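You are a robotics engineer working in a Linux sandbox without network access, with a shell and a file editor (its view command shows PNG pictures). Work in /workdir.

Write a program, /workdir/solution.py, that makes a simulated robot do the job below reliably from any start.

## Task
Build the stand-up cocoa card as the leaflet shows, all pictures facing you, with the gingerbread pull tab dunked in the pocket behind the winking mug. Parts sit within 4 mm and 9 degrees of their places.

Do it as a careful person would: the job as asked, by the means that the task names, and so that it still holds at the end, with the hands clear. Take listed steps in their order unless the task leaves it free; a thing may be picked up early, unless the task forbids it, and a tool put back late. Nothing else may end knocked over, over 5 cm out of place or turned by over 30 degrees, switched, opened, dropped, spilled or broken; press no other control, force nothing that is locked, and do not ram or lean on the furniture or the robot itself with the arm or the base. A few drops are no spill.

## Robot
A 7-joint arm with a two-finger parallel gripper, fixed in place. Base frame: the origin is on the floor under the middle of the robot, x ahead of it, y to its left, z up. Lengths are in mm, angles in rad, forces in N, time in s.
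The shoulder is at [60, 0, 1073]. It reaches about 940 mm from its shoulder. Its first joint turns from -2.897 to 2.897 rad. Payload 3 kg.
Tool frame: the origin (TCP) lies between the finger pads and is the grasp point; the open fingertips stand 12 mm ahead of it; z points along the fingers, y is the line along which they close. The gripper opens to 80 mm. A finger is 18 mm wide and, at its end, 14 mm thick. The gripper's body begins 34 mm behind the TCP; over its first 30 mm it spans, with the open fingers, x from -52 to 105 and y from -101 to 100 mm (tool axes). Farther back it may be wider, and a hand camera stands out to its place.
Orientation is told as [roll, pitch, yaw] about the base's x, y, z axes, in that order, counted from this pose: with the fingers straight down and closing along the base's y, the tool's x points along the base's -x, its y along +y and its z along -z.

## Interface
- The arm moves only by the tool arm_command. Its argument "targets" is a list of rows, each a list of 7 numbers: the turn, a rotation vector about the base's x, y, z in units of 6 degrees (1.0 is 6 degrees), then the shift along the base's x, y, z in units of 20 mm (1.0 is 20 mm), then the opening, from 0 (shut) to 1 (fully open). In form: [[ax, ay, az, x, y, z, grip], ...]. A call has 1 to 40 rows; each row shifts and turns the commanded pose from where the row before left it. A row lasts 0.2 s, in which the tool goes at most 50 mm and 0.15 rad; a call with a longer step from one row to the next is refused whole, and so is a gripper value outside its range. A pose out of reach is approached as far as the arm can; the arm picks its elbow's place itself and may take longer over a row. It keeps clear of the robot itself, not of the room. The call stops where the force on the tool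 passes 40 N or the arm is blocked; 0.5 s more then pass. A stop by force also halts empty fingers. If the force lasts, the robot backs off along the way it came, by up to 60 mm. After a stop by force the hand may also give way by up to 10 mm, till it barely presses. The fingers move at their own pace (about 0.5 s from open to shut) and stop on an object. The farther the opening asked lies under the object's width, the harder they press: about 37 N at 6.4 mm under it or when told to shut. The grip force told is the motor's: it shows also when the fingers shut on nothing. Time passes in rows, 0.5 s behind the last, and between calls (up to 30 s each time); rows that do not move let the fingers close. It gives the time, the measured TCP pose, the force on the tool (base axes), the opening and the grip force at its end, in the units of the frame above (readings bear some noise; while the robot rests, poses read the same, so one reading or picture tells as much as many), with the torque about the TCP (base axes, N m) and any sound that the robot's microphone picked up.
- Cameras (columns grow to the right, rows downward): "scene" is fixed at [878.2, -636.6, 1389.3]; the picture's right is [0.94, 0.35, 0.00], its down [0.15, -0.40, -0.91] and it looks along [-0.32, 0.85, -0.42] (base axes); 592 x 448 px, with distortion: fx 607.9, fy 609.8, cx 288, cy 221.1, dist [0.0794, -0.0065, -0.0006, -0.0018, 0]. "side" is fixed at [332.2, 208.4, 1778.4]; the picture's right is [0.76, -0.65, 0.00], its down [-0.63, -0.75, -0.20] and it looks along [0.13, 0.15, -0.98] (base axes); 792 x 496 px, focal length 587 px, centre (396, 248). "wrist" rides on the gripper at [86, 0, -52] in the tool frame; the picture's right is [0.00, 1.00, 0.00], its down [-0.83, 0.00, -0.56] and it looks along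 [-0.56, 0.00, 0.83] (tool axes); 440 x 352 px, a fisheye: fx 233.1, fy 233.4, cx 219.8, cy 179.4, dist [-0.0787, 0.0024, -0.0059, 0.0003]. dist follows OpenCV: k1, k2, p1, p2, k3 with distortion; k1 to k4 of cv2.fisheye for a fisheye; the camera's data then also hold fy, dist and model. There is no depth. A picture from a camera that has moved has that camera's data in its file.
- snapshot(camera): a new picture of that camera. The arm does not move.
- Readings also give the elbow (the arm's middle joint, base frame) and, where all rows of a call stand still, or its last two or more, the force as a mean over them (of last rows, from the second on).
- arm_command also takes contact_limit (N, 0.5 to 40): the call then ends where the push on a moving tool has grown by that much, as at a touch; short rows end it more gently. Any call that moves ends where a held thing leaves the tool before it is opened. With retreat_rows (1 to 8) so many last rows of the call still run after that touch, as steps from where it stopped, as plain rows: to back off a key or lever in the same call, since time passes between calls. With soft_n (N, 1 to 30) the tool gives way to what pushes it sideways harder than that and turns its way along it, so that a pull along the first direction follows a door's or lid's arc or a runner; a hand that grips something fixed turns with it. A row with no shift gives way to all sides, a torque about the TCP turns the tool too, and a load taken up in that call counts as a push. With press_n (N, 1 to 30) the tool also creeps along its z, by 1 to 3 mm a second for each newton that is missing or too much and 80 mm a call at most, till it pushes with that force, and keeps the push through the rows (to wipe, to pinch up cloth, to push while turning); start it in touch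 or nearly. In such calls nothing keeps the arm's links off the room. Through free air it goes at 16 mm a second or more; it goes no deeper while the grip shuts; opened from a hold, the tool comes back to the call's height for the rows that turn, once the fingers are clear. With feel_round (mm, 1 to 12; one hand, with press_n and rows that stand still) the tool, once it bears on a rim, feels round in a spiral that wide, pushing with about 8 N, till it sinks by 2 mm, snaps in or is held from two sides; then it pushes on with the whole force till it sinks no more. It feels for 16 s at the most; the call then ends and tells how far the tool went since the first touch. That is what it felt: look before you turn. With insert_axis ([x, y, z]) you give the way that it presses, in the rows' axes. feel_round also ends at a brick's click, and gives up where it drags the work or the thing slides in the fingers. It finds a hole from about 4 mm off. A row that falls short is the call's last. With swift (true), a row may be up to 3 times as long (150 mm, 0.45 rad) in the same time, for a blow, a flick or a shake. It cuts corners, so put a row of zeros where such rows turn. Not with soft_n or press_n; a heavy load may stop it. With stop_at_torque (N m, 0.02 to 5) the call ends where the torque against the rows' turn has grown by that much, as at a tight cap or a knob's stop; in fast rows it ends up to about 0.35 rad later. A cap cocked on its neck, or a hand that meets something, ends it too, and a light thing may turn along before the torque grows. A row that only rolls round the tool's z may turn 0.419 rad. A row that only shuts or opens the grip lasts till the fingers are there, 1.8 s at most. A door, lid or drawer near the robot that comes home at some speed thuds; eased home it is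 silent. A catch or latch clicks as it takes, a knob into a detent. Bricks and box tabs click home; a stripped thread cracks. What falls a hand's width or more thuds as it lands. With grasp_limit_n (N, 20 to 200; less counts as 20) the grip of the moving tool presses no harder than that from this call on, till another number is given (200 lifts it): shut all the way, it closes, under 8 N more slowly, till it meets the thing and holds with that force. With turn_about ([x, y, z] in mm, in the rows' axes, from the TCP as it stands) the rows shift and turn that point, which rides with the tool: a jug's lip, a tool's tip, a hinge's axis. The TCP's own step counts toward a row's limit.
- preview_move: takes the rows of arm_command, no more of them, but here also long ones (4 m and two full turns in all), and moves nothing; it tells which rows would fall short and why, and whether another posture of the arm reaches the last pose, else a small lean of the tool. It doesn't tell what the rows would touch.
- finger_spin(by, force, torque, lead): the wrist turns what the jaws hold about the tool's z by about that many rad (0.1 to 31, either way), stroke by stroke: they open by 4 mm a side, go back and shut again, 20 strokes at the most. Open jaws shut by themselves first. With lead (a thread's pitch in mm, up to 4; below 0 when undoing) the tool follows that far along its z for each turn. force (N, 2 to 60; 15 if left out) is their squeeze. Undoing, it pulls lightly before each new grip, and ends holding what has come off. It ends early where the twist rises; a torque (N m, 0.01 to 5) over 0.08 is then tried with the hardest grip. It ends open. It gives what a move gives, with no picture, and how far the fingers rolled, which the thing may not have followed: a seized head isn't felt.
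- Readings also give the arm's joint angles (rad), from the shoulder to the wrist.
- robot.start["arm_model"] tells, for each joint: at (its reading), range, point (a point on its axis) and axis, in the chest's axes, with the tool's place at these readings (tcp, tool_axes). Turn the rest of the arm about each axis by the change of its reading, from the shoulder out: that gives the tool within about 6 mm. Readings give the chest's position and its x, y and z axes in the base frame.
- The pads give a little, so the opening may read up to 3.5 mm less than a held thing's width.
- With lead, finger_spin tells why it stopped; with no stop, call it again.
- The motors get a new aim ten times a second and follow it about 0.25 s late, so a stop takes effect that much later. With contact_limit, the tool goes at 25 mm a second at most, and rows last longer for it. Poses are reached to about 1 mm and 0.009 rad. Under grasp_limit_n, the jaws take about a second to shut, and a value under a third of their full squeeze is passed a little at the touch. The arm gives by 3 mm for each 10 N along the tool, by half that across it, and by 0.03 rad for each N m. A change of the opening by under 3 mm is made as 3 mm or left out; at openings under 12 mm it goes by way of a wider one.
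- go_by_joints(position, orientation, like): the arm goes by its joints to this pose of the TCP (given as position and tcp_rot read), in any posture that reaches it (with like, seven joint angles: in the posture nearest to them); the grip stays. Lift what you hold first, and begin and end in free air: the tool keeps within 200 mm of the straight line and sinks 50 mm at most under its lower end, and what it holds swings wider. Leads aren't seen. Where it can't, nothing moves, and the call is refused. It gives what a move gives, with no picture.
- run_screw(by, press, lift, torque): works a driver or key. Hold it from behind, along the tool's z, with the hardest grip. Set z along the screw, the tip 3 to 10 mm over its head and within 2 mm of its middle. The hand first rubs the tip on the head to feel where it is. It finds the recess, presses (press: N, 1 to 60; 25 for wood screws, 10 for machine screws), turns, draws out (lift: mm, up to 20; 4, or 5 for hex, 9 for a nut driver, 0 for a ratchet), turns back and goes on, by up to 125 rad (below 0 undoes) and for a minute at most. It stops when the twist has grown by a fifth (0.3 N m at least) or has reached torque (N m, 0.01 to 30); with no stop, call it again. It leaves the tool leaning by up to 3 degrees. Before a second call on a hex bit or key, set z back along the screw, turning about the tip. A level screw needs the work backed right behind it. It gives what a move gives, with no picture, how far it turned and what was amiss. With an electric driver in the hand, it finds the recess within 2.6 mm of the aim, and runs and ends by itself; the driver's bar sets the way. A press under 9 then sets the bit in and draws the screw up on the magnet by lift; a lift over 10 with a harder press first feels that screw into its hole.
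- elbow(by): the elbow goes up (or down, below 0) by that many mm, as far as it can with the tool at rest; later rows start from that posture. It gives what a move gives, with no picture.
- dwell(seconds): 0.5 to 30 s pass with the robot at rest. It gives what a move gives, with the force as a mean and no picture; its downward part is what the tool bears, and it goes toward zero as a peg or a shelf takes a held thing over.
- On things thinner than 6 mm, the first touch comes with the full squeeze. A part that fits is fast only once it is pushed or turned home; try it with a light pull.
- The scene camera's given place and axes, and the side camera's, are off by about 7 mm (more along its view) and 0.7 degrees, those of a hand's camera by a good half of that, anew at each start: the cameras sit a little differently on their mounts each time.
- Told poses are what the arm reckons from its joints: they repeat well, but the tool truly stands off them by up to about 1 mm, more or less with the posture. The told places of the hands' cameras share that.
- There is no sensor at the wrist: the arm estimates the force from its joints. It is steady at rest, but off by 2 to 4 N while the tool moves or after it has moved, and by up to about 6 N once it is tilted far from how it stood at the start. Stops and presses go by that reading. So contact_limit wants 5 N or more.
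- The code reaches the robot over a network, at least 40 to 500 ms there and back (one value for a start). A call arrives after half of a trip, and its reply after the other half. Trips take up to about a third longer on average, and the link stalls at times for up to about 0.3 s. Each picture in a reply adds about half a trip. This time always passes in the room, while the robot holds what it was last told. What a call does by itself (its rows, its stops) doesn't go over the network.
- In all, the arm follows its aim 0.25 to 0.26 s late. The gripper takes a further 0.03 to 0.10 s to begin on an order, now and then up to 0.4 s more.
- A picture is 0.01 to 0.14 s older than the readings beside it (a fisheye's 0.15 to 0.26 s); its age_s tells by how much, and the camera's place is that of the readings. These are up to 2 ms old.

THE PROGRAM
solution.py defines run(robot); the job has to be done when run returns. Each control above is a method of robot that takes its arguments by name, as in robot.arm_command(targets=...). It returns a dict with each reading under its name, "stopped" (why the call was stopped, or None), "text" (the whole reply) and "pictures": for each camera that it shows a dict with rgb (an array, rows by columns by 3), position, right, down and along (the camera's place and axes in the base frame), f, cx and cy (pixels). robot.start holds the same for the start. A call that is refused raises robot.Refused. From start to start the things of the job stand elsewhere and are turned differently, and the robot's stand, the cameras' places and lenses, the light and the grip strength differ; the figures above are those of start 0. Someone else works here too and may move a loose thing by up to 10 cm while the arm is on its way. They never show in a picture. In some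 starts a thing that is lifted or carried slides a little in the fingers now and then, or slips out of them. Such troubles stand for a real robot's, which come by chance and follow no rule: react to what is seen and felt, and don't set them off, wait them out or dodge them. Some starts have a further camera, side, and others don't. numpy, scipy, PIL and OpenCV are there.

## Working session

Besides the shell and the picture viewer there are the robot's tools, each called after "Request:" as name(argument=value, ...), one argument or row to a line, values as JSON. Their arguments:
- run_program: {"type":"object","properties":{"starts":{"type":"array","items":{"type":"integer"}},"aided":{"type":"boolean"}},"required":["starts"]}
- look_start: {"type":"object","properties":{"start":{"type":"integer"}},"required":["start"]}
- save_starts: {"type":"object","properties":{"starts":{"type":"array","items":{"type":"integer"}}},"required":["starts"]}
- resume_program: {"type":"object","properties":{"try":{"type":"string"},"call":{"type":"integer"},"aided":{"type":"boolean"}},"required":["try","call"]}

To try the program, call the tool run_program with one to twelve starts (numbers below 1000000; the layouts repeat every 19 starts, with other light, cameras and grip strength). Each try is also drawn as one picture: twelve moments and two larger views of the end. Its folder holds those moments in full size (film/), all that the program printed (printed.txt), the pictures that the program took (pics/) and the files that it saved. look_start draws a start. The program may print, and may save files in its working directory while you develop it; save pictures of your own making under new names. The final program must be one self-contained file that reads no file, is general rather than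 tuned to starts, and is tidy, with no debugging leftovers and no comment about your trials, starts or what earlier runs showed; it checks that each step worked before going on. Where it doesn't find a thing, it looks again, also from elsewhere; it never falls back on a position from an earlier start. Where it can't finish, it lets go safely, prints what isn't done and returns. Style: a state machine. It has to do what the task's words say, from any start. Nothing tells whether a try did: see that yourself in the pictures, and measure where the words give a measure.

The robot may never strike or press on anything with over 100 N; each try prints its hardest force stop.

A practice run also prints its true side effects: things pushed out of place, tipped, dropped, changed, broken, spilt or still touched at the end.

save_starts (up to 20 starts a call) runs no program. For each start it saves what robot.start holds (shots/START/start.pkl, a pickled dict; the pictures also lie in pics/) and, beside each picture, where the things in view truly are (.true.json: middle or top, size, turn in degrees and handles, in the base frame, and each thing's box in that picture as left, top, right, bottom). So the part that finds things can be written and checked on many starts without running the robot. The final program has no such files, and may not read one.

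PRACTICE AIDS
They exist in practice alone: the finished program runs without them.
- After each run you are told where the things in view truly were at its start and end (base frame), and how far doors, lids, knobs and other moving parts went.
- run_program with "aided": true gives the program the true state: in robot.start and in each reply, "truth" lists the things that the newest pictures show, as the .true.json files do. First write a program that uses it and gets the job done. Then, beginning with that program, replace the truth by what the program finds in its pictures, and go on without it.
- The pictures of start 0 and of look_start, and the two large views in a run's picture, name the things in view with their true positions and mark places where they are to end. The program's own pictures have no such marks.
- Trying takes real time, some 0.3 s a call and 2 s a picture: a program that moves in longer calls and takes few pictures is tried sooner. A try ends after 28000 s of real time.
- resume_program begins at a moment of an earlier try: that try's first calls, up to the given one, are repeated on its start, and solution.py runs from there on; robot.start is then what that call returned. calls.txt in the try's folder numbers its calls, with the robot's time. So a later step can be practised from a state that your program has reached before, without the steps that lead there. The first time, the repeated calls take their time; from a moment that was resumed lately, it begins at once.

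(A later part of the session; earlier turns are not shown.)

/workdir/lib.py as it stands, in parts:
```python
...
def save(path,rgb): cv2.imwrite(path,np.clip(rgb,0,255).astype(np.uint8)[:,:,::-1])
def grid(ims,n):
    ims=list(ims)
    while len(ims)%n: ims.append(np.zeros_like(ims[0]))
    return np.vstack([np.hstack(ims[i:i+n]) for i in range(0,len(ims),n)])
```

View /workdir/v/a.png

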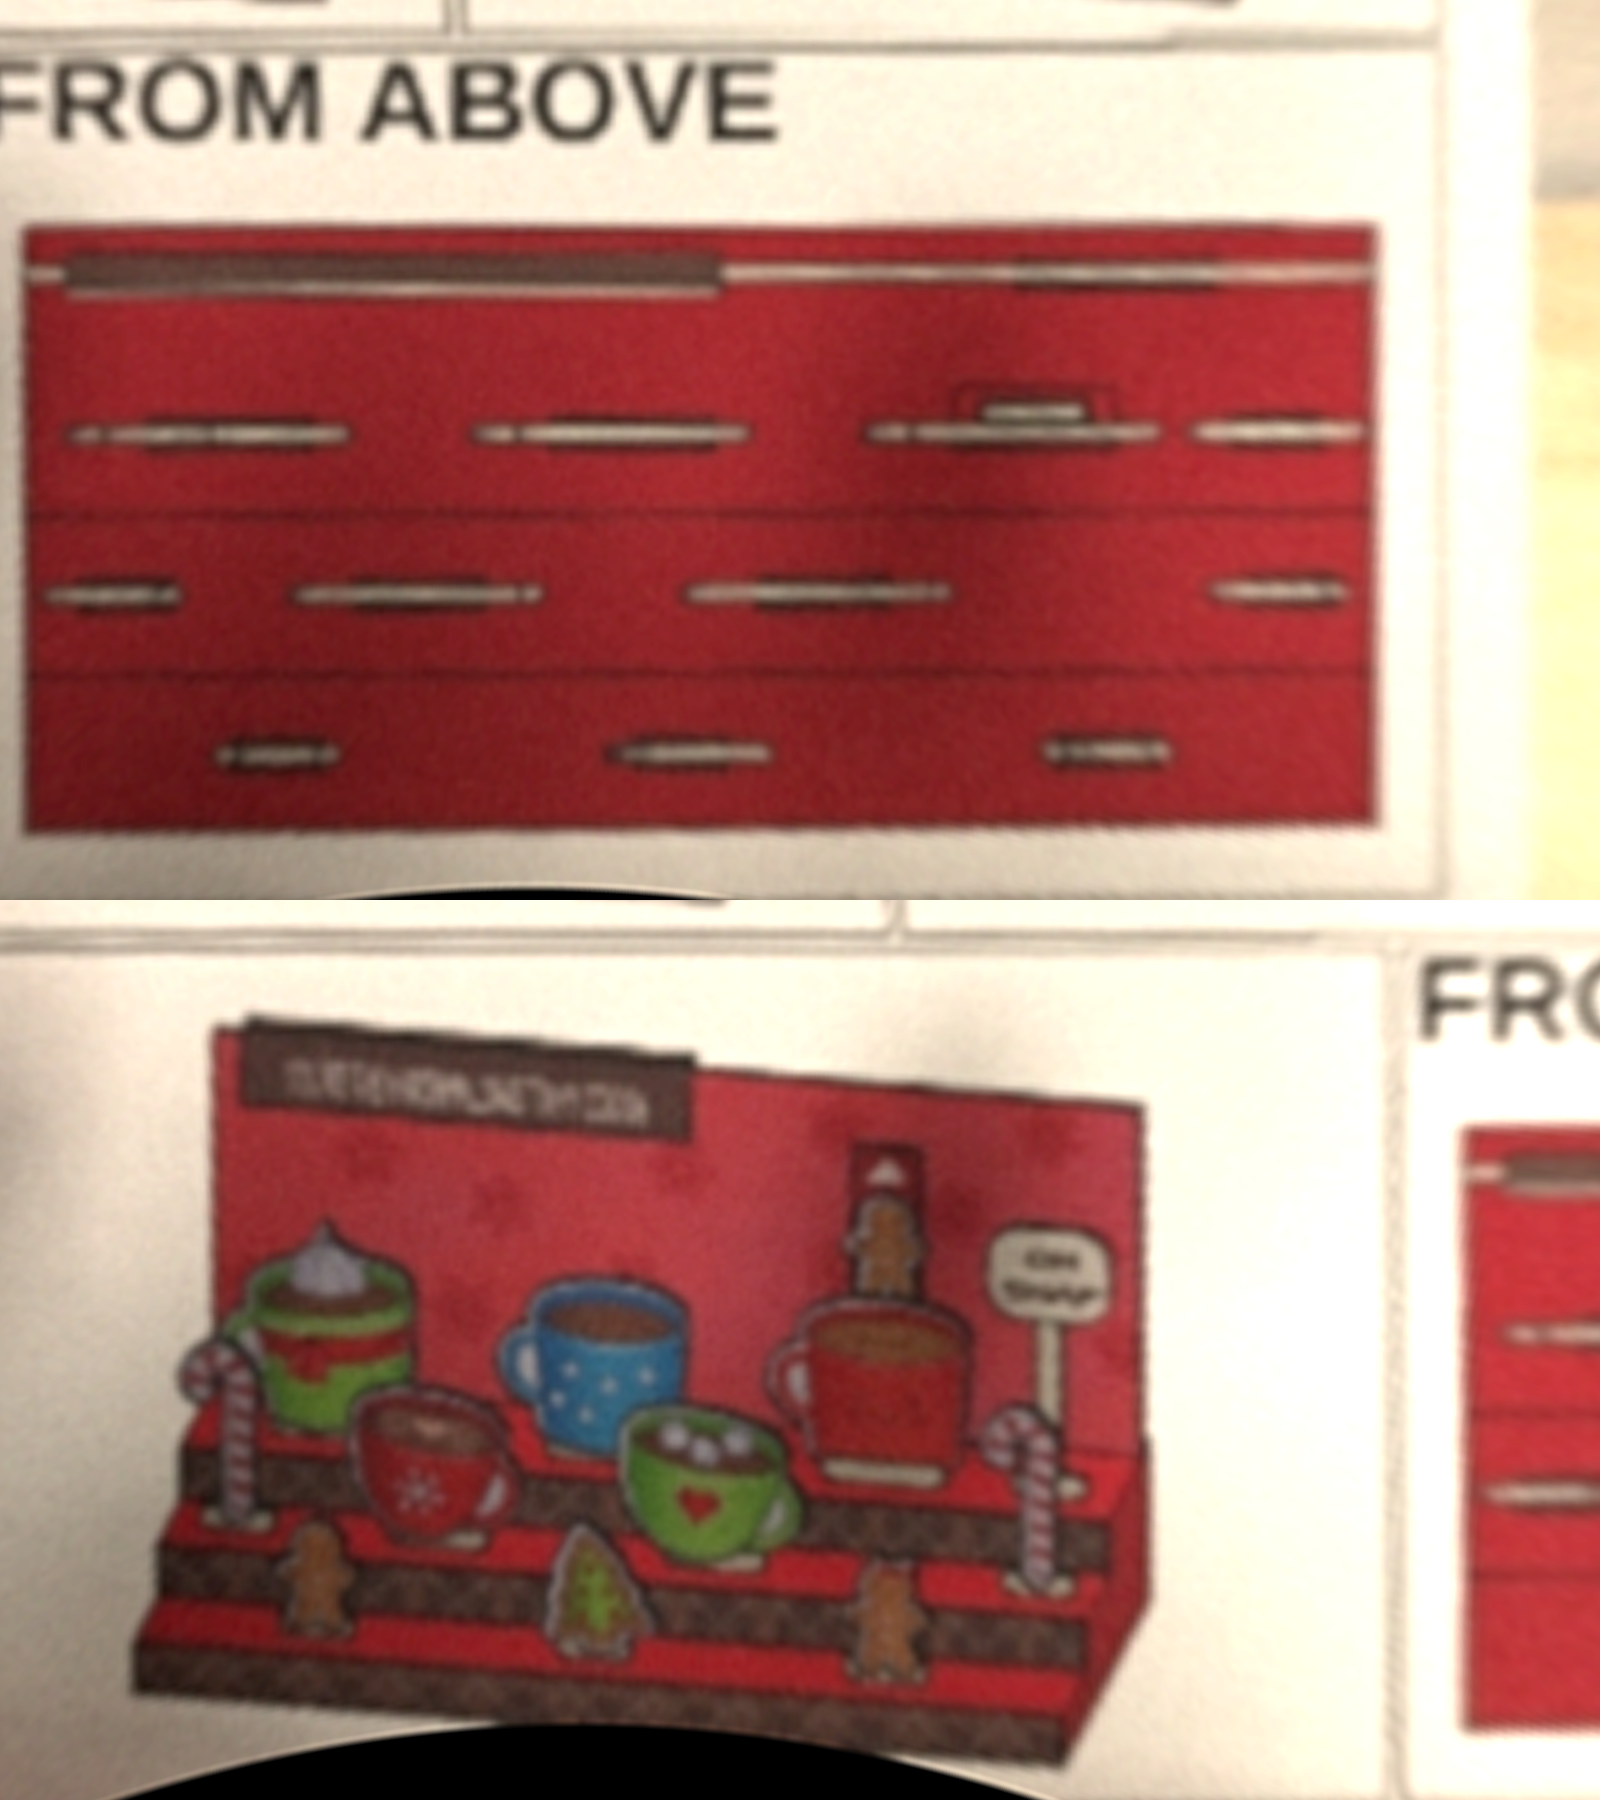

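```bash
cd /workdir; cat > solution.py <<'E'
import numpy as np, pickle, time
from scipy.spatial.transform import Rotation as Rot
np.set_printoptions(precision=2,suppress=True,linewidth=200)
R0=np.diag([-1.,1,-1])
def run(robot):
    K=Rot.from_euler('z',-45,degrees=True).as_matrix()
    O=np.array([522.99,481.14,741.])+K@[-.32,0,0]
    def meas(r): return (np.array(r['position'])-O)@K, K.T@Rot.from_euler('xyz',r['tcp_rot']).as_matrix()@R0
    S={'r':robot.start,'g':1.}
    S['p'],S['R']=meas(robot.start)
    log=[]
    def ori(tilt=0,lean=0):
        return Rot.from_euler('yx',[-tilt,lean],degrees=True).as_matrix()@np.diag([1.,-1,-1])
    def go(p,R,w=None,step=35,tag='',hold=0,**kw):
        if w is not None: S['g']=w/80
        p=np.array(p,float)
        wv=K@Rot.from_matrix(R@S['R'].T).as_rotvec(); d=K@(p-S['p'])
        n=int(max(np.linalg.norm(d)/step,np.linalg.norm(wv)/0.12))+1
        row=[float(x) for x in np.r_[wv/np.radians(6)/n,d/20/n,S['g']]]
        S['r']=r=robot.arm_command(targets=[row]*n+[[0]*6+[S['g']]]*hold,**kw)
        S['p'],S['R']=p,R
        mp,mR=meas(r)
        print('%6.1f %-8s'%(r['t'],tag),p,'err',mp-p,np.degrees(Rot.from_matrix(mR@R.T).as_rotvec()),'F',np.array(r['contact_force'])@K,'w',r['width'],r['finger_force'],r['stopped'],[(k,r[k]) for k in r if 'reach' in k or 'sound' in k])
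        if r['stopped']: S['p'],S['R']=mp,mR
    def fine(p,R,tag='fine'):
        for i in range(3):
            mp,mR=meas(S['r']);e=p-mp;w=Rot.from_matrix(R@mR.T)
            if np.abs(e).max()<.25 and w.magnitude()<.004: break
            go(S['p']+e,w.as_matrix()@S['R'],tag=tag)
            print('      left',p-meas(S['r'])[0])
    def snap(tag,cam='wrist'):
        r=robot.snapshot(camera=cam); log.append((tag,r['pictures'][cam],{k:v for k,v in S['r'].items() if k not in('pictures','truth')},r['truth']))
        return r
    def tell(r,name):
        for x in r['truth']:
            if x['name'].startswith(name): print('   TRUE',x['name'],(np.array(x['centre'])-O)@K,x['yaw'],x['tilt'],np.array(x['foot_top_z'])-741)
    P=[('gingerbread man',290,-150,13,43,0,8,(-72,-38,14),0,3),
       ('tree',185,-85,13,48,-1,13,(-4,-38,14),12,0),
       ('gingerbread girl',185,-150,13,46,0,12,(68,-38,14),0,0),
       ('snowflake cup',-200,-150,13,54,0,14,(-48,-11,28),0,0),
       ('marsh',-330,-150,13,54,0,14,(20,-11,28),0,0),
       ('candy',236.7,-150,13,61,-2,13,(-99,-11,28),0,0),
       ('candy',340,-85,13,61,-2,13,(99.4,-11,28),0,0),
       ('cream',-185,-70,13,69,0,19,(-80,16,42),0,0),
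       ('dotted',-335,-70,13,60,0,11,(-12,16,42),0,0),
       ('winking',-258,-70,13,61,0,8,(56,16,42),0,0),
       ('gingerbread pull',237,-85,13,83,0,12,(56,21,56.5),0,0),
       ('speech',290,-85,13,83,0,13,(97.5,16,42),0,0),
       ('snowflake back',-260,30,14,105,0,14,(0,42.5,42),0,0)]
    go([0,-50,200],ori(),20,tag='up')
    for w in (80,40,0,20):
        go(S['p'],ori(),w,hold=3,tag='w'); snap('w%d'%w)
    for name,u,v,z0,top,du,d,slot,tilt,lean in P:
        print('=====',name)
        R=ori(tilt,lean); h=top-d+12-z0
        foot=np.array([u,v,z0],float)
        g=foot+Rot.from_euler('x',lean,degrees=True).apply([du,0,h])
        if name=='snowflake back': g[1]+=2
        go([g[0],g[1]-6,max(S['p'][2],top+50)],R,22,tag='over')
        go(g+[0,-5,d+8],R,tag='hover',hold=1); snap(name+' hover')
        go(g+[0,-3,0],R,step=10,tag='down',contact_limit=6)
        go(g,R,tag='in'); fine(g,R); snap(name+' open')
        go(S['p'],S['R'],0,hold=3,tag='shut',grasp_limit_n=25)
        tell(snap(name+' shut'),name)
        go(S['p']-R[:,2]*14,S['R'],step=5,tag='lift')
        R=ori(tilt,0)
        zc=max(h+10+(95 if name!='snowflake back' else 135),0)
        go([g[0],g[1],zc],R,tag='lift')
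        tell(snap(name+' lifted'),name)
        t=np.array(slot,float)+[du,0,h]
        go([t[0],t[1],max(zc,t[2]+40)],R,tag='carry')
        go(t+[0,0,16],R,step=15,tag='hover',hold=1); fine(t+[0,0,16],R)
        tell(snap(name+' above'),name)
        go(S['p']-[0,0,15.5],S['R'],step=3,tag='insert',contact_limit=6)
        tell(snap(name+' in'),name)
        go(S['p'],S['R'],14,hold=3,tag='open')
        go(S['p']+[0,0,d+8],S['R'],step=10,tag='off')
        tell(snap(name+' done'),name)
        go([t[0],t[1],165],R,tag='up')
    R=ori()
    for p in ([-30,42,175],[-52,42,160],[30,42,160]):
        go(p,R,22,tag='look',hold=1); snap('backdrop look')
    go([250,5,165],R,tag='over')
    go([250,5,62],R,tag='hover',hold=1); snap('banner hover')
    go([250,5,42],R,step=5,tag='down',contact_limit=6); fine([250,5,42],R); snap('banner open')
    go(S['p'],S['R'],0,hold=3,tag='shut',grasp_limit_n=20); snap('banner shut')
    go([250,5,70],R,step=5,tag='lift'); tell(snap('banner lifted'),'folded')
    go([250,5,175],R,tag='lift')
    go([-52,42.5,175],R,tag='carry')
    go([-52,42.5,162],R,tag='hover',hold=1); r=snap('banner above'); tell(r,'')
    snap('side','side');snap('scene','scene')
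    pickle.dump(log,open('log.pkl','wb'))
E
```

```text
(no output)
```

Request:
run_program(
  starts=[0],
  aided=true,
)

```text
start 0: the program ran to its end; ended at 496 s after 367 calls; force stops 0; side effects: sc banner is still touched; picture: runs/005_start0/film.png
truly, at the start (base frame, mm): gingerbread man cutout middle [622.0, 170.0, 764.0], turned -45.0 degrees; tree biscuit cutout middle [595.0, 289.0, 767.0], turned -45.0 degrees; gingerbread girl cutout middle [548.0, 244.0, 766.0], turned -45.0 degrees; candy cane cutout middle [702.0, 182.0, 773.0], turned -45.0 degrees; snowflake cup cutout middle [275.0, 517.0, 770.0], turned -45.0 degrees; marshmallow cup cutout middle [183.0, 609.0, 770.0], turned -45.0 degrees; candy cane cutout middle [583.0, 209.0, 773.0], turned -45.0 degrees; cream topped mug cutout middle [340.0, 565.0, 777.0], turned -45.0 degrees; dotted mug cutout middle [234.0, 671.0, 773.0], turned -45.0 degrees; winking mug cutout middle [292.0, 619.0, 773.0], turned -45.0 degrees; speech bubble cutout middle [668.0, 216.0, 784.0], turned -45.0 degrees; gingerbread pull tab middle [629.0, 252.0, 784.0], turned -45.0 degrees; snowflake backdrop middle [362.0, 687.0, 795.0], turned -45.0 degrees; folded greeting banner middle [704.0, 308.0, 773.0], turned -45.0 degrees
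truly, at the end (base frame, mm): gingerbread man cutout middle [446.0, 505.0, 765.0], turned -45.0 degrees; tree biscuit cutout middle [495.0, 456.0, 768.0], turned -45.0 degrees; gingerbread girl cutout middle [545.0, 406.0, 767.0], turned -45.0 degrees; candy cane cutout middle [585.0, 405.0, 788.0], turned -45.0 degrees; snowflake cup cutout middle [481.0, 507.0, 785.0], turned -45.0 degrees; marshmallow cup cutout middle [529.0, 460.0, 785.0], turned -45.0 degrees; candy cane cutout middle [445.0, 543.0, 788.0], turned -44.0 degrees; cream topped mug cutout middle [475.0, 551.0, 806.0], turned -45.0 degrees; dotted mug cutout middle [524.0, 503.0, 802.0], turned -45.0 degrees; winking mug cutout middle [574.0, 459.0, 802.0], turned -45.0 degrees; speech bubble cutout middle [603.0, 424.0, 813.0], turned -45.0 degrees; gingerbread pull tab middle [579.0, 459.0, 829.0], turned -45.0 degrees; snowflake backdrop middle [556.0, 515.0, 824.0], turned -45.0 degrees; folded greeting banner middle [515.0, 548.0, 891.0], turned -45.0 degrees; stepped card base middle [523.0, 481.0, 762.0], turned -45.0 degrees; green project board middle [495.0, 453.0, 755.0], turned -45.0 degrees
 [-0.14  0.85  0.4 ] w 21.7 0.1 None []
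 476.4 hover    [250.   5.  62.] err [ 0.03 -1.27 -0.6 ] [-0.12 -0.29 -0.3 ] F [ 0.49 -0.21  0.7 ] w 21.7 0.1 None []
 478.9 down     [250.   5.  42.] err [ 0.03 -1.13 -0.3 ] [-0.17 -0.29 -0.3 ] F [0.64 1.2  0.4 ] w 21.7 0.2 None []
 480.2 fine     [249.97   6.13  42.3 ] err [-0.14 -1.35 -0.3 ] [-0.06 -0.11 -0.19] F [0.71 0.28 0.2 ] w 21.7 0.1 None []
      left [0.18 0.21 0.  ]
 481.3 fine     [250.14   6.35  42.3 ] err [-0.46 -1.56 -0.3 ] [0.06 0.06 0.02] F [0.85 0.28 0.3 ] w 21.7 0.0 None []
      left [0.32 0.21 0.  ]
 482.4 fine     [250.46   6.56  42.3 ] err [ 0.35 -0.92 -0.4 ] [-0.   -0.23 -0.27] F [ 0.57  0.99 -0.5 ] w 21.7 0.1 None []
      left [-0.81 -0.64  0.1 ]
 485.3 shut     [250.46   6.56  42.3 ] err [ 0.21 -0.92 -0.4 ] [-0.12 -0.23 -0.27] F [ 0.07  1.06 -0.3 ] w 6.5 23.2 None []
 488.0 lift     [250.   5.  70.] err [-0.32 -0.64 -0.8 ] [-0.17 -0.29 -0.3 ] F [0.14 0.14 0.7 ] w 6.5 23.5 None []
   TRUE folded greeting banner [250.03   4.86  60.  ] -45.0 1 [50. 70.]
 490.3 lift     [250.   5. 175.] err [-0.25 -1.41 -1.2 ] [-0.17 -0.29 -0.3 ] F [ 0.07 -1.63 -1.  ] w 6.2 23.2 None []
 493.0 carry    [-52.   42.5 175. ] err [ 0.67 -0.87 -1.2 ] [-0.23 -0.4  -0.41] F [ 0.35 -1.77 -0.7 ] w 6.2 23.4 None []
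 494.3 hover    [-52.   42.5 162. ] err [-0.32 -0.87 -0.2 ] [-0.12 -0.29 -0.3 ] F [-0.    0.42 -0.2 ] w 6.2 23.2 None []
   TRUE gingerbread man cutout [-70.99 -37.57  24.  ] -45.0 0 [ 5. 44.]
   TRUE tree biscuit cutout [ -1.7  -37.57  27.  ] -45.0 0 [ 5. 49.]
   TRUE gingerbread girl cutout [ 69.02 -37.57  26.  ] -45.0 0 [ 5. 47.]
   TRUE candy cane cutout [98.01 -9.99 47.  ] -45.0 0 [18. 76.]
   TRUE snowflake cup cutout [-47.66 -11.41  44.  ] -45.0 0 [18. 69.]
   TRUE marshmallow cup cutout [ 19.52 -10.7   44.  ] -45.0 0 [18. 69.]
   TRUE candy cane cutout [-98.57 -11.41  47.  ] -44.0 0 [18. 76.]
   TRUE cream topped mug cutout [-83.01  15.46  65.  ] -45.0 0 [33. 98.]
   TRUE dotted mug cutout [-14.42  16.17  61.  ] -45.0 0 [33. 89.]
   TRUE winking mug cutout [52.04 20.41 61.  ] -45.0 3 [32. 90.]
   TRUE speech bubble cutout [97.3  16.17 72.  ] -45.0 0 [ 33. 112.]
   TRUE gingerbread pull tab [55.58 23.95 88.  ] -45.0 4 [ 48. 128.]
   TRUE snowflake backdrop [-0.28 47.28 83.  ] -45.0 6 [ 33. 134.]
   TRUE folded greeting banner [-52.61  41.63 150.  ] -45.0 0 [140. 160.]
   TRUE stepped card base [ 0.43 -0.09 21.  ] -45.0 0 [ 0. 42.]
   TRUE green project board [  0.43 -39.69  14.  ] -45.0 0 [-11.  40.]
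```

```bash
cd /workdir; cut -c1-150 runs/005_start0/printed.txt | sed 's/None \[\]//' | awk '/=====/{n++} n<=2||n==11||n==13' | head -150
```

```text
   4.8 up       [  0. -50. 200.] err [ 1.7  -0.01 -0.4 ] [-0.    0.11  0.22] F [-0.21 -0.21  0.7 ] w 19.5 0.1 
   6.9 w        [  0. -50. 200.] err [ 1.63 -0.08 -0.3 ] [0.11 0.11 0.1 ] F [-0.57 -0.    0.7 ] w 79.7 0.1 
   9.4 w        [  0. -50. 200.] err [ 1.63 -0.08 -0.3 ] [0.11 0.11 0.1 ] F [-0.64 -0.07  0.6 ] w 39.7 0.1 
  11.9 w        [  0. -50. 200.] err [ 1.63 -0.08 -0.3 ] [0.11 0.11 0.1 ] F [-0.42 -0.14  0.6 ] w 0.0 28.7 
  14.4 w        [  0. -50. 200.] err [ 1.63 -0.08 -0.3 ] [0.11 0.11 0.1 ] F [-0.57 -0.    0.6 ] w 20.1 0.0 
===== gingerbread man
  18.0 over     [ 290.   -157.78  200.  ] err [ 1.68 -0.35  0.4 ] [0.04 0.   0.1 ] F [-0.57 -0.85 -0.1 ] w 22.9 0.1 
  19.9 hover    [ 290.   -156.78   62.95] err [ 1.26 -0.5  -0.05] [0.04 0.   0.1 ] F [0.99 0.   2.4 ] w 22.9 0.1 
  22.0 down     [ 290.   -154.78   46.95] err [ 1.75 -0.17  0.25] [-0.08 -0.    0.1 ] F [ 1.41 -1.27  0.5 ] w 22.9 0.0 
  23.2 in       [ 290.   -151.78   46.95] err [ 1.12 -0.13 -0.05] [-0.08 -0.    0.1 ] F [ 1.63 -0.07 -0.1 ] w 22.9 0.2 
  24.3 fine     [ 288.88 -151.65   47.01] err [ 0.96 -0.68 -0.31] [-0.16 -0.    0.21] F [ 1.63 -0.92  0.7 ] w 22.9 0.0 
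      left [0.16 0.55 0.25]
  25.5 fine     [ 289.04 -151.1    47.26] err [ 1.23 -0.24 -0.26] [ 0.17 -0.23 -0.2 ] F [ 0.92 -1.06  0.2 ] w 22.9 0.1 
      left [-0.27 -0.44 -0.05]
  26.6 fine     [ 288.77 -151.54   47.21] err [ 1.22 -0.37  0.49] [-0.03 -0.12  0.13] F [-0.49 -1.34  1.  ] w 22.9 0.0 
      left [ 0.01  0.13 -0.75]
  29.7 shut     [ 288.77 -151.54   47.21] err [ 1.29 -0.44  0.29] [-0.03 -0.12  0.13] F [-0.57 -1.41  0.9 ] w 1.6 22.6 
   TRUE gingerbread man cutout [ 291.05 -150.71   23.  ] -45.0 3 [ 4. 43.]
  31.8 lift     [ 288.77 -152.27   61.19] err [ 1.08 -0.77 -0.09] [-0.02 -0.23  0.13] F [ 1.2  -0.49 -0.2 ] w 1.6 23.5 
  33.2 lift     [ 290.   -151.78  139.  ] err [ 1.26 -1.26  0.6 ] [0.23 0.12 0.22] F [-1.13 -1.41  0.4 ] w 1.6 22.9 
   TRUE gingerbread man cutout [ 291.75 -152.83  115.  ] -44.0 0 [ 95. 135.]
  37.0 carry    [-72. -38. 139.] err [ 1.01 -0.56  0.8 ] [ 0.11  0.11 -0.01] F [ 0.78 -0.35 -0.8 ] w 1.6 22.7 
  39.2 hover    [-72. -38.  64.] err [ 1.5  -0.91 -0.4 ] [ 0.11  0.23 -0.01] F [-0.14 -0.57  0.4 ] w 1.6 23.1 
  40.4 fine     [-73.5  -37.09  64.4 ] err [ 0.6  -0.69  0.2 ] [ 0.   -0.06  0.09] F [ 0.42 -0.85  0.9 ] w 1.6 22.5 
      left [ 0.9  -0.22 -0.6 ]
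  41.4 fine     [-72.6  -37.31  63.8 ] err [ 0.9  -1.25 -0.5 ] [0.12 0.11 0.08] F [ 0.49 -0.64  1.5 ] w 1.6 23.3 
      left [-0.3   0.56  0.7 ]
  42.5 fine     [-72.9  -36.75  64.5 ] err [ 0.85 -0.89 -0.1 ] [ 0.   -0.17  0.18] F [-0.92 -1.06  1.3 ] w 1.6 22.9 
      left [ 0.05 -0.36 -0.4 ]
   TRUE gingerbread man cutout [-70.99 -37.57  40.  ] -45.0 0 [20. 60.]
  45.3 insert   [-72.9  -36.75  49.  ] err [ 0.99 -0.61  0.1 ] [ 0.   -0.17  0.18] F [-0.71 -1.27  0.  ] w 1.6 23.2 
   TRUE gingerbread man cutout [-70.99 -37.57  25.  ] -45.0 0 [ 5. 44.]
  47.8 open     [-72.9  -36.75  49.  ] err [ 0.99 -0.61  0.2 ] [ 0.   -0.17  0.18] F [-0.57 -1.13  0.1 ] w 13.6 0.1 
  49.0 off      [-72.9  -36.75  65.  ] err [ 0.78 -0.82  0.6 ] [ 0.   -0.17  0.07] F [-0.42 -1.56  0.  ] w 13.6 0.1 
   TRUE gingerbread man cutout [-70.99 -37.57  24.  ] -45.0 0 [ 5. 44.]
  51.1 up       [-72. -38. 165.] err [ 0.8  -1.34 -0.4 ] [ 0.   -0.29  0.1 ] F [ 0.07 -1.34 -0.4 ] w 13.6 0.1 
===== tree
  54.4 over     [184. -91. 165.] err [-0.15 -0.31  0.  ] [ 0.   -0.09  0.1 ] F [ 0.07 -0.21 -0.2 ] w 21.7 0.1 
  56.8 hover    [184. -90.  68.] err [ 0.34 -1.1   0.2 ] [ 0.   -0.09  0.1 ] F [-0.28 -0.42 -0.6 ] w 21.7 0.1 
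  59.2 down     [184. -88.  47.] err [ 0.84 -1.19  0.  ] [ 0.   -0.09  0.1 ] F [ 0.21 -0.35  0.1 ] w 21.7 0.0 
  60.3 in       [184. -85.  47.] err [ 0.49 -0.58  0.8 ] [ 0.   -0.09  0.1 ] F [ 0.57  0.   -0.5 ] w 21.7 0.0 
  61.6 fine     [183.51 -84.42  46.2 ] err [ 0.9  -1.37  0.5 ] [-0.   -0.18  0.09] F [ 0.99 -0.42 -0.3 ] w 21.7 0.1 
      left [-0.42  0.79  0.3 ]
  62.7 fine     [183.1  -83.63  46.5 ] err [ 0.89 -0.75 -0.1 ] [ 0.   -0.27  0.2 ] F [ 0.28 -0.28  0.2 ] w 21.7 0.2 
      left [ 0.01 -0.62  0.6 ]
  63.8 fine     [183.11 -84.25  47.1 ] err [ 0.74 -0.13  0.7 ] [ 0.   -0.36  0.3 ] F [ 0.   -0.71  0.6 ] w 21.7 0.1 
      left [ 0.15 -0.62 -0.8 ]
  66.7 shut     [183.11 -84.25  47.1 ] err [ 0.53 -0.91  0.4 ] [ 0.17 -0.07 -0.18] F [-1.2   0.21  1.2 ] w 1.9 23.1 
   TRUE tree biscuit cutout [187.1  -84.94  26.  ] -45.0 0 [ 4. 48.]
  68.8 lift     [180.2  -84.25  60.79] err [ 0.4  -1.12 -0.19] [ 0.17  0.04 -0.18] F [0.28 0.42 1.3 ] w 1.9 23.6 
  70.3 lift     [184. -85. 139.] err [ 0.27 -1.5  -0.3 ] [ 0.06 -0.2   0.23] F [ 0.78 -0.21  1.5 ] w 1.9 22.6 
   TRUE tree biscuit cutout [187.81 -85.65 118.  ] -45.0 1 [ 95. 140.]
  73.0 carry    [ -5. -38. 139.] err [ 1.32 -0.84  0.4 ] [ 0.22 -0.09  0.04] F [ 0.78 -0.21  1.5 ] w 1.9 23.0 
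  75.3 hover    [ -5. -38.  64.] err [ 0.83 -1.19  0.3 ] [0.22 0.03 0.04] F [-0.42 -0.42  0.3 ] w 1.9 22.7 
  76.4 fine     [ -5.83 -36.81  63.7 ] err [ 0.81 -0.69  0.4 ] [0.45 0.05 0.07] F [-0.49 -0.49  0.1 ] w 1.9 22.9 
      left [ 0.02 -0.5  -0.1 ]
  77.5 fine     [ -5.81 -37.31  63.6 ] err [ 0.86 -0.12  0.5 ] [0.17 0.25 0.12] F [-0.42 -1.13  0.8 ] w 1.9 23.4 
      left [-0.05 -0.57 -0.1 ]
  78.6 fine     [ -5.86 -37.88  63.5 ] err [ 0.7  -0.89  0.1 ] [ 0.06 -0.19  0.2 ] F [ 0.21 -0.35  0.6 ] w 1.9 23.2 
      left [0.16 0.77 0.4 ]
   TRUE tree biscuit cutout [ -1.7  -38.98  42.  ] -45.0 1 [20. 65.]
  81.3 insert   [ -5.86 -37.88  48.  ] err [ 0.7  -0.89  0.4 ] [0.06 0.04 0.08] F [-0.14 -1.84  0.9 ] w 1.9 22.6 
   TRUE tree biscuit cutout [ -1.7  -38.98  27.  ] -45.0 1 [ 4. 50.]
  83.6 open     [ -5.86 -37.88  48.  ] err [ 0.7  -0.75  0.5 ] [ 0.06 -0.07  0.08] F [-0.14 -1.84  0.8 ] w 13.9 0.1 
  85.1 off      [ -5.86 -37.88  69.  ] err [ 0.63 -0.82  1.2 ] [0.11 0.04 0.15] F [-0.28 -0.57  1.5 ] w 13.9 0.0 
   TRUE tree biscuit cutout [ -0.99 -38.28  27.  ] -45.0 0 [ 5. 49.]
  87.2 up       [ -5. -38. 165.] err [ 0.83 -0.49  0.5 ] [-0.06 -0.2   0.09] F [-0.21 -0.64  0.5 ] w 13.9 0.0 
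===== gingerbread pull
 366.7 over     [237. -91. 165.] err [-1.11 -0.45 -0.5 ] [-0.11  0.06  0.22] F [ 0.35 -0.21  0.3 ] w 21.7 0.0 
 368.2 hover    [237. -90. 103.] err [ 0.09 -0.67 -1.2 ] [-0.17 -0.    0.1 ] F [ 0.21 -0.21  0.3 ] w 21.7 0.1 
 370.5 down     [237. -88.  83.] err [-0.19  0.16 -0.9 ] [-0.17 -0.    0.1 ] F [-0.78  0.49  0.2 ] w 21.7 0.1 
 371.6 in       [237. -85.  83.] err [-0.33 -0.72 -1.  ] [-0.17 -0.    0.1 ] F [-0.85  0.28 -0.3 ] w 21.7 0.0 
 372.7 fine     [237.33 -84.28  84.  ] err [-0.31 -0.38 -0.9 ] [-0.34 -0.    0.21] F [-0.92 -0.07 -0.5 ] w 21.7 0.0 
      left [-0.02 -0.34 -0.1 ]
 373.8 fine     [237.31 -84.62  83.9 ] err [-0.92 -0.82 -0.6 ] [-0.06 -0.23  0.31] F [-0.64  0.78 -0.9 ] w 21.7 0.2 
      left [ 0.61  0.44 -0.3 ]
 374.9 fine     [237.92 -84.18  83.6 ] err [-0.96 -0.27 -1.5 ] [-0.29 -0.23 -0.1 ] F [-0.71  0.28 -0.3 ] w 21.7 0.1 
      left [ 0.05 -0.55  0.9 ]
 378.3 shut     [237.92 -84.18  83.6 ] err [-0.61 -0.2  -0.9 ] [-0.29 -0.34 -0.1 ] F [-0.42  0.42  0.  ] w 1.6 22.3 
   TRUE gingerbread pull tab [237.31 -84.24  43.  ] -45.0 0 [ 3. 83.]
 380.4 lift     [237.92 -84.18  97.6 ] err [-0.82 -0.7  -1.1 ] [-0.29 -0.34 -0.1 ] F [ 1.06 -0.92  0.2 ] w 1.6 22.4 
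 381.9 lift     [237. -85. 175.] err [-0.82 -0.93 -1.1 ] [-0.11 -0.23  0.1 ] F [ 0.64 -0.49 -0.1 ] w 1.6 22.8 
   TRUE gingerbread pull tab [237.31 -85.65 135.  ] -45.0 0 [ 95. 175.]
 384.6 carry    [ 56.  21. 175.] err [-0.99 -0.3  -1.1 ] [-0.11 -0.23 -0.01] F [ 0.07 -0.49  0.7 ] w 1.6 22.6 
 386.3 hover    [ 56.   21.  142.5] err [-0.42 -0.73 -0.6 ] [ 0.   -0.23  0.1 ] F [0.57 0.   0.7 ] w 1.6 22.9 
 387.4 fine     [ 56.42  21.73 143.1 ] err [-0.56 -0.46 -1.  ] [ 0.   -0.46  0.21] F [ 0.35 -0.07  0.4 ] w 1.6 22.5 
      left [ 0.14 -0.26  0.4 ]
 388.5 fine     [ 56.56  21.46 143.5 ] err [-0.91 -0.27 -0.3 ] [-0.29  0.06  0.31] F [ 0.85 -0.85  1.4 ] w 1.6 22.9 
      left [ 0.35 -0.19 -0.7 ]
 389.6 fine     [ 56.91  21.27 142.8 ] err [-0.19 -0.43 -0.7 ] [-0.29 -0.12  0.3 ] F [0.57 0.14 0.6 ] w 1.6 23.6 
      left [-0.71  0.16  0.4 ]
   TRUE gingerbread pull tab [ 56.99  21.12 102.  ] -45.0 0 [ 62. 142.]
 392.3 insert   [ 56.91  21.27 127.3 ] err [-0.69 -0.36  0.4 ] [-0.29 -0.06  0.41] F [ 0.64 -0.21  3.5 ] w 1.6 22.3 
   TRUE gingerbread pull tab [56.29 20.41 88.  ] -45.0 0 [ 48. 128.]
 394.8 open     [ 56.91  21.27 127.3 ] err [-0.55 -0.36 -0.3 ] [-0.29 -0.06  0.41] F [ 0.28  0.28 -0.2 ] w 13.6 0.0 
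 396.3 off      [ 56.91  21.27 147.3 ] err [-0.62 -0.29 -0.9 ] [-0.29 -0.06  0.41] F [ 1.41 -0.85  0.8 ] w 13.6 0.0 
   TRUE gingerbread pull tab [56.29 23.24 88.  ] -45.0 4 [ 48. 128.]
 398.0 up       [ 56.  21. 165.] err [ 0.22 -1.08 -1.3 ] [-0.11 -0.17  0.1 ] F [ 0.   -0.28  0.2 ] w 13.6 0.1 
===== snowflake back
 434.8 over     [-260.   26.  165.] err [ 1.48 -0.78 -0.3 ] [-0.11 -0.29 -0.01] F [ 1.91 -0.49 -0.6 ] w 22.0 0.0 
 436.2 hover    [-260.   27.  125.] err [ 1.34 -0.5  -0.7 ] [-0.   -0.11 -0.01] F [ 0.28 -0.57  0.8 ] w 22.0 0.1 
 438.6 down     [-260.   29.  103.] err [ 0.42 -0.03 -0.8 ] [ 0.   -0.11  0.1 ] F [ 1.48 -0.07  1.7 ] w 22.0 0.1 
 439.7 in       [-260.   32.  103.] err [ 0.35 -0.84 -0.4 ] [ 0.   -0.11  0.1 ] F [ 0.71 -0.28  0.4 ] w 22.0 0.0 
 440.8 fine     [-260.35   32.84  103.4 ] err [ 0.99 -0.69 -1.1 ] [ 0.   -0.23  0.21] F [ 0.99 -0.14  0.1 ] w 22.0 0.1 
      left [-0.64 -0.15  0.7 ]
 441.9 fine     [-260.99   32.69  104.1 ] err [ 0.63 -0.25 -0.8 ] [ 0.   -0.34  0.31] F [-0.28 -0.42  0.2 ] w 22.0 0.1 
      left [ 0.35 -0.43 -0.3 ]
 443.0 fine     [-260.63   32.25  103.8 ] err [ 0.63 -0.59 -0.6 ] [ 0.   -0.46  0.41] F [-0.07 -0.78 -0.2 ] w 22.0 0.1 
      left [ 0.    0.34 -0.2 ]
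 446.4 shut     [-260.63   32.25  103.8 ] err [ 0.91  0.4  -0.6 ] [ 0.11 -0.34  0.3 ] F [0.71 0.71 1.  ] w 1.9 22.5 
   TRUE snowflake backdrop [-259.79   33.85   54.  ] -45.0 1 [  4. 105.]
 448.5 lift     [-260.63   32.25  117.8 ] err [ 0.35 -0.31 -0.3 ] [ 0.   -0.34  0.3 ] F [ 0.14  0.57 -0.1 ] w 1.9 22.8 
 450.2 lift     [-260.   32.  234.] err [ 0.99 -0.91 -1.9 ] [-0.17  0.   -0.01] F [ 0.35 -0.21  0.4 ] w 1.6 21.8 
   TRUE snowflake backdrop [-258.38   31.02  180.  ] -45.0 0 [129. 230.]
 453.3 carry    [  0.   42.5 234. ] err [ 1.06 -0.66 -0.9 ] [-0.17 -0.17  0.1 ] F [ 0.92 -0.78  1.2 ] w 1.6 22.4 
 455.6 hover    [  0.   42.5 147. ] err [ 1.49 -0.66 -0.9 ] [-0.17 -0.29  0.1 ] F [ 1.27 -0.85  0.7 ] w 1.6 21.3 
 456.7 fine     [ -1.49  43.16 147.9 ] err [ 1.35 -0.54 -0.6 ] [-0.17 -0.11  0.21] F [1.98 0.42 0.3 ] w 1.6 21.5 
      left [ 0.14 -0.12 -0.3 ]
 457.8 fine     [ -1.35  43.04 147.6 ] err [ 1.14 -0.5  -0.4 ] [-0.17  0.06  0.31] F [2.05 0.35 0.3 ] w 1.6 22.0 
      left [ 0.21 -0.05 -0.2 ]
   TRUE snowflake backdrop [-0.28 43.04 93.  ] -45.0 0 [ 42. 145.]
 460.6 insert   [ -1.35  43.04 132.1 ] err [1.28 0.07 4.8 ] [-0.17  0.06  0.31] F [ 0.64 -0.07  0.7 ] w 1.6 21.9 stopped in row 6: the force on the to
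   TRUE snowflake backdrop [-0.28 43.04 83.  ] -45.0 0 [ 32. 134.]
 463.1 open     [ -0.07  43.11 136.9 ] err [-0.28 -1.13  0.  ] [0. 0. 0.] F [0.42 0.14 0.7 ] w 13.6 0.0 
 464.6 off      [ -0.07  43.11 158.9 ] err [-0.49 -1.06 -0.5 ] [0. 0. 0.] F [ 1.27 -0.42  0.6 ] w 13.6 0.1 
   TRUE snowflake backdrop [-0.28 47.28 83.  ] -45.0 6 [ 33. 134.]
 466.4 up       [  0.   42.5 165. ] err [-0.42 -0.45 -0.8 ] [-0.12 -0.17 -0.3 ] F [ 0.64 -0.07  0.2 ] w 13.6 0.0 
 467.6 look     [-30.  42. 175.] err [-0.19 -1.29 -0.1 ] [-0.12 -0.29 -0.41] F [-0.21 -0.78  0.  ] w 21.7 0.1 
 469.6 look     [-52.  42. 160.] err [-0.18 -0.8  -0.4 ] [-0.17 -0.29 -0.3 ] F [1.34 0.35 0.8 ] w 21.7 0.0 
 471.9 look     [ 30.  42. 160.] err [ 0.2  -1.01 -0.4 ] [-0.12 -0.17 -0.41] F [-0.42  0.71  0.2 ] w 21.7 0.1 
 474.7 over     [250.   5. 165.] err [-0.39 -0.99 -0.9 ] [-0.11 -0.11 -0.3 ] F [-0.14  0.85  0.4 ] w 21.7 0.1 
 476.4 hover    [250.   5.  62.] err [ 0.03 -1.27 -0.6 ] [-0.12 -0.29 -0.3 ] F [ 0.49 -0.21  0.7 ] w 21.7 0.1 
 478.9 down     [250.   5.  42.] err [ 0.03 -1.13 -0.3 ] [-0.17 -0.29 -0.3 ] F [0.64 1.2  0.4 ] w 21.7 0.2 
 480.2 fine     [249.97   6.13  42.3 ] err [-0.14 -1.35 -0.3 ] [-0.06 -0.11 -0.19] F [0.71 0.28 0.2 ] w 21.7 0.1 
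      left [0.18 0.21 0.  ]
 481.3 fine     [250.14   6.35  42.3 ] err [-0.46 -1.56 -0.3 ] [0.06 0.06 0.02] F [0.85 0.28 0.3 ] w 21.7 0.0 
      left [0.32 0.21 0.  ]
 482.4 fine     [250.46   6.56  42.3 ] err [ 0.35 -0.92 -0.4 ] [-0.   -0.23 -0.27] F [ 0.57  0.99 -0.5 ] w 21.7 0.1 
      left [-0.81 -0.64  0.1 ]
 485.3 shut     [250.46   6.56  42.3 ] err [ 0.21 -0.92 -0.4 ] [-0.12 -0.23 -0.27] F [ 0.07  1.06 -0.3 ] w 6.5 23.2 
 488.0 lift     [250.   5.  70.] err [-0.32 -0.64 -0.8 ] [-0.17 -0.29 -0.3 ] F [0.14 0.14 0.7 ] w 6.5 23.5 
   TRUE folded greeting banner [250.03   4.86  60.  ] -45.0 1 [50. 70.]
 490.3 lift     [250.   5. 175.] err [-0.25 -1.41 -1.2 ] [-0.17 -0.29 -0.3 ] F [ 0.07 -1.63 -1.  ] w 6.2 23.2 
 493.0 carry    [-52.   42.5 175. ] err [ 0.67 -0.87 -1.2 ] [-0.23 -0.4  -0.41] F [ 0.35 -1.77 -0.7 ] w 6.2 23.4 
 494.3 hover    [-52.   42.5 162. ] err [-0.32 -0.87 -0.2 ] [-0.12 -0.29 -0.3 ] F [-0.    0.42 -0.2 ] w 6.2 23.2 
   TRUE gingerbread man cutout [-70.99 -37.57  24.  ] -45.0 0 [ 5. 44.]
   TRUE tree biscuit cutout [ -1.7  -37.57  27.  ] -45.0 0 [ 5. 49.]
   TRUE gingerbread girl cutout [ 69.02 -37.57  26.  ] -45.0 0 [ 5. 47.]
   TRUE candy cane cutout [98.01 -9.99 47.  ] -45.0 0 [18. 76.]
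   TRUE snowflake cup cutout [-47.66 -11.41  44.  ] -45.0 0 [18. 69.]
```

View /workdir/runs/005_start0/film.png

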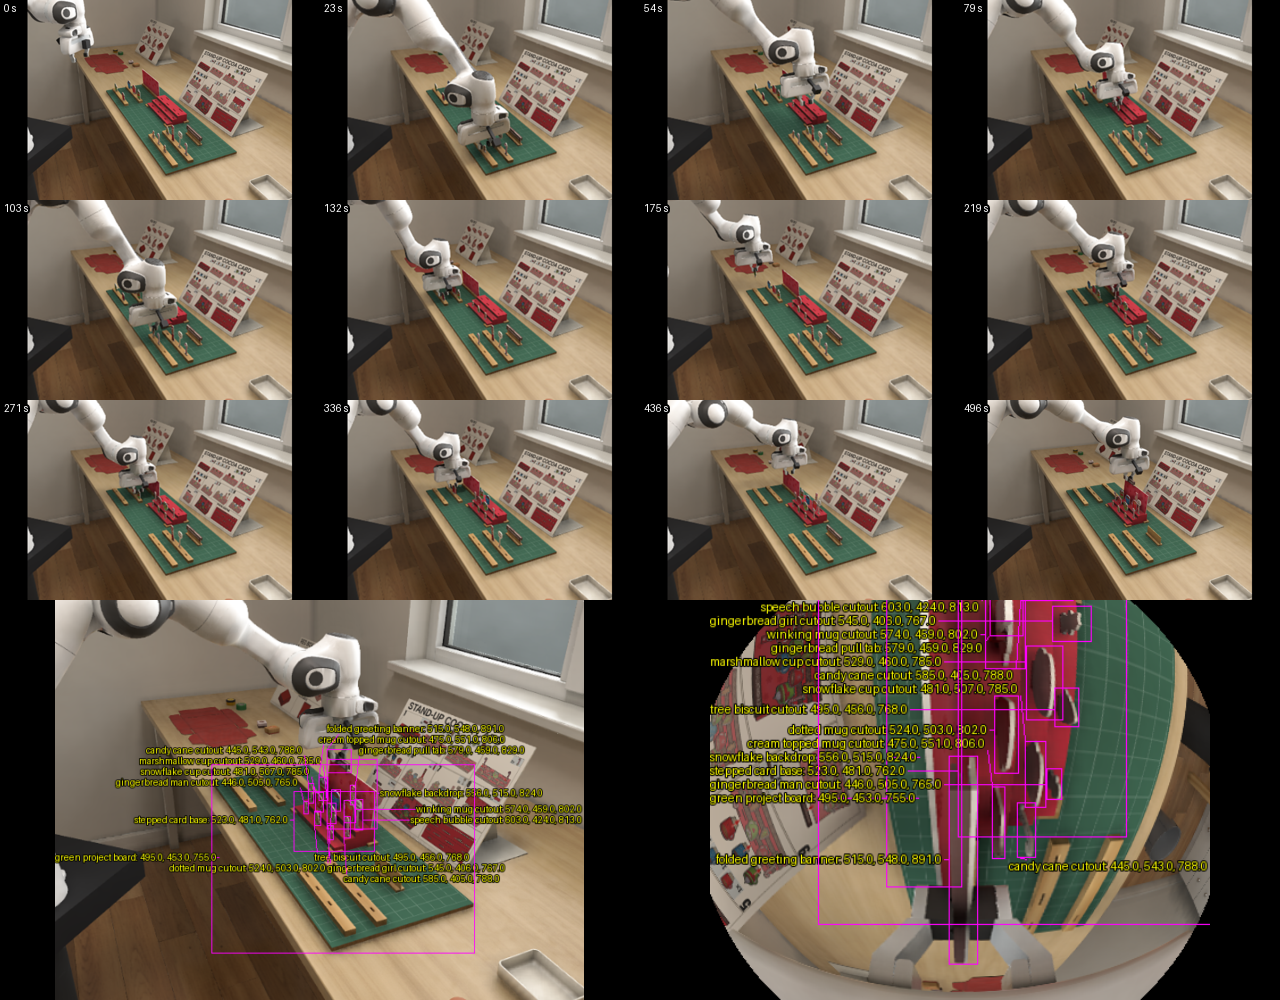

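```bash
cd /workdir; python3 - <<'E'
from lib import *
L=pickle.load(open('runs/005_start0/log.pkl','rb'))
D={}
for t,c,r,tr in L: D.setdefault(t,c)
up=lambda im:cv2.resize(im[::-1,::-1][20:300,110:330].copy(),None,fx=2,fy=2,interpolation=cv2.INTER_CUBIC)*1.25
save('v/a.png',grid([up(D[k]['rgb']) for k in ('w0','gingerbread man hover','gingerbread man open','gingerbread man above','winking above','gingerbread pull above','gingerbread pull done','snowflake back above','snowflake back done','banner hover','banner lifted','banner above')],4))
E
grep -n "45[3-9]\.\|46[0-4]\." runs/005_start0/calls.txt; grep -h "stopped" runs/005_start0/printed.txt | cut -c1-420
```

```text
333:333 453.3 s arm_command
334:334 455.6 s arm_command
335:335 456.7 s arm_command
336:336 457.8 s arm_command
337:337 458.2 s snapshot
338:338 460.6 s arm_command
339:339 461.0 s snapshot
340:340 463.1 s arm_command
341:341 464.6 s arm_command
 150.4 insert   [-49.52 -10.42  67.3 ] err [1.44 0.29 8.9 ] [0.   0.   0.07] F [-0.14 -1.41  0.2 ] w 1.9 22.6 stopped in row 6: the force on the tool changed by as much as was asked; the commanded pose now lies on the row's line, as far along as the tool got []
 221.2 insert   [-101.58  -10.     75.5 ] err [ 0.81 -0.35 11.5 ] [ 0.17  0.06 -0.1 ] F [-0.35 -1.34  0.1 ] w 1.6 22.2 stopped in row 4: the force on the tool changed by as much as was asked; the commanded pose now lies on the row's line, as far along as the tool got []
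 460.6 insert   [ -1.35  43.04 132.1 ] err [1.28 0.07 4.8 ] [-0.17  0.06  0.31] F [ 0.64 -0.07  0.7 ] w 1.6 21.9 stopped in row 6: the force on the tool changed by as much as was asked; the commanded pose now lies on the row's line, as far along as the tool got []
```

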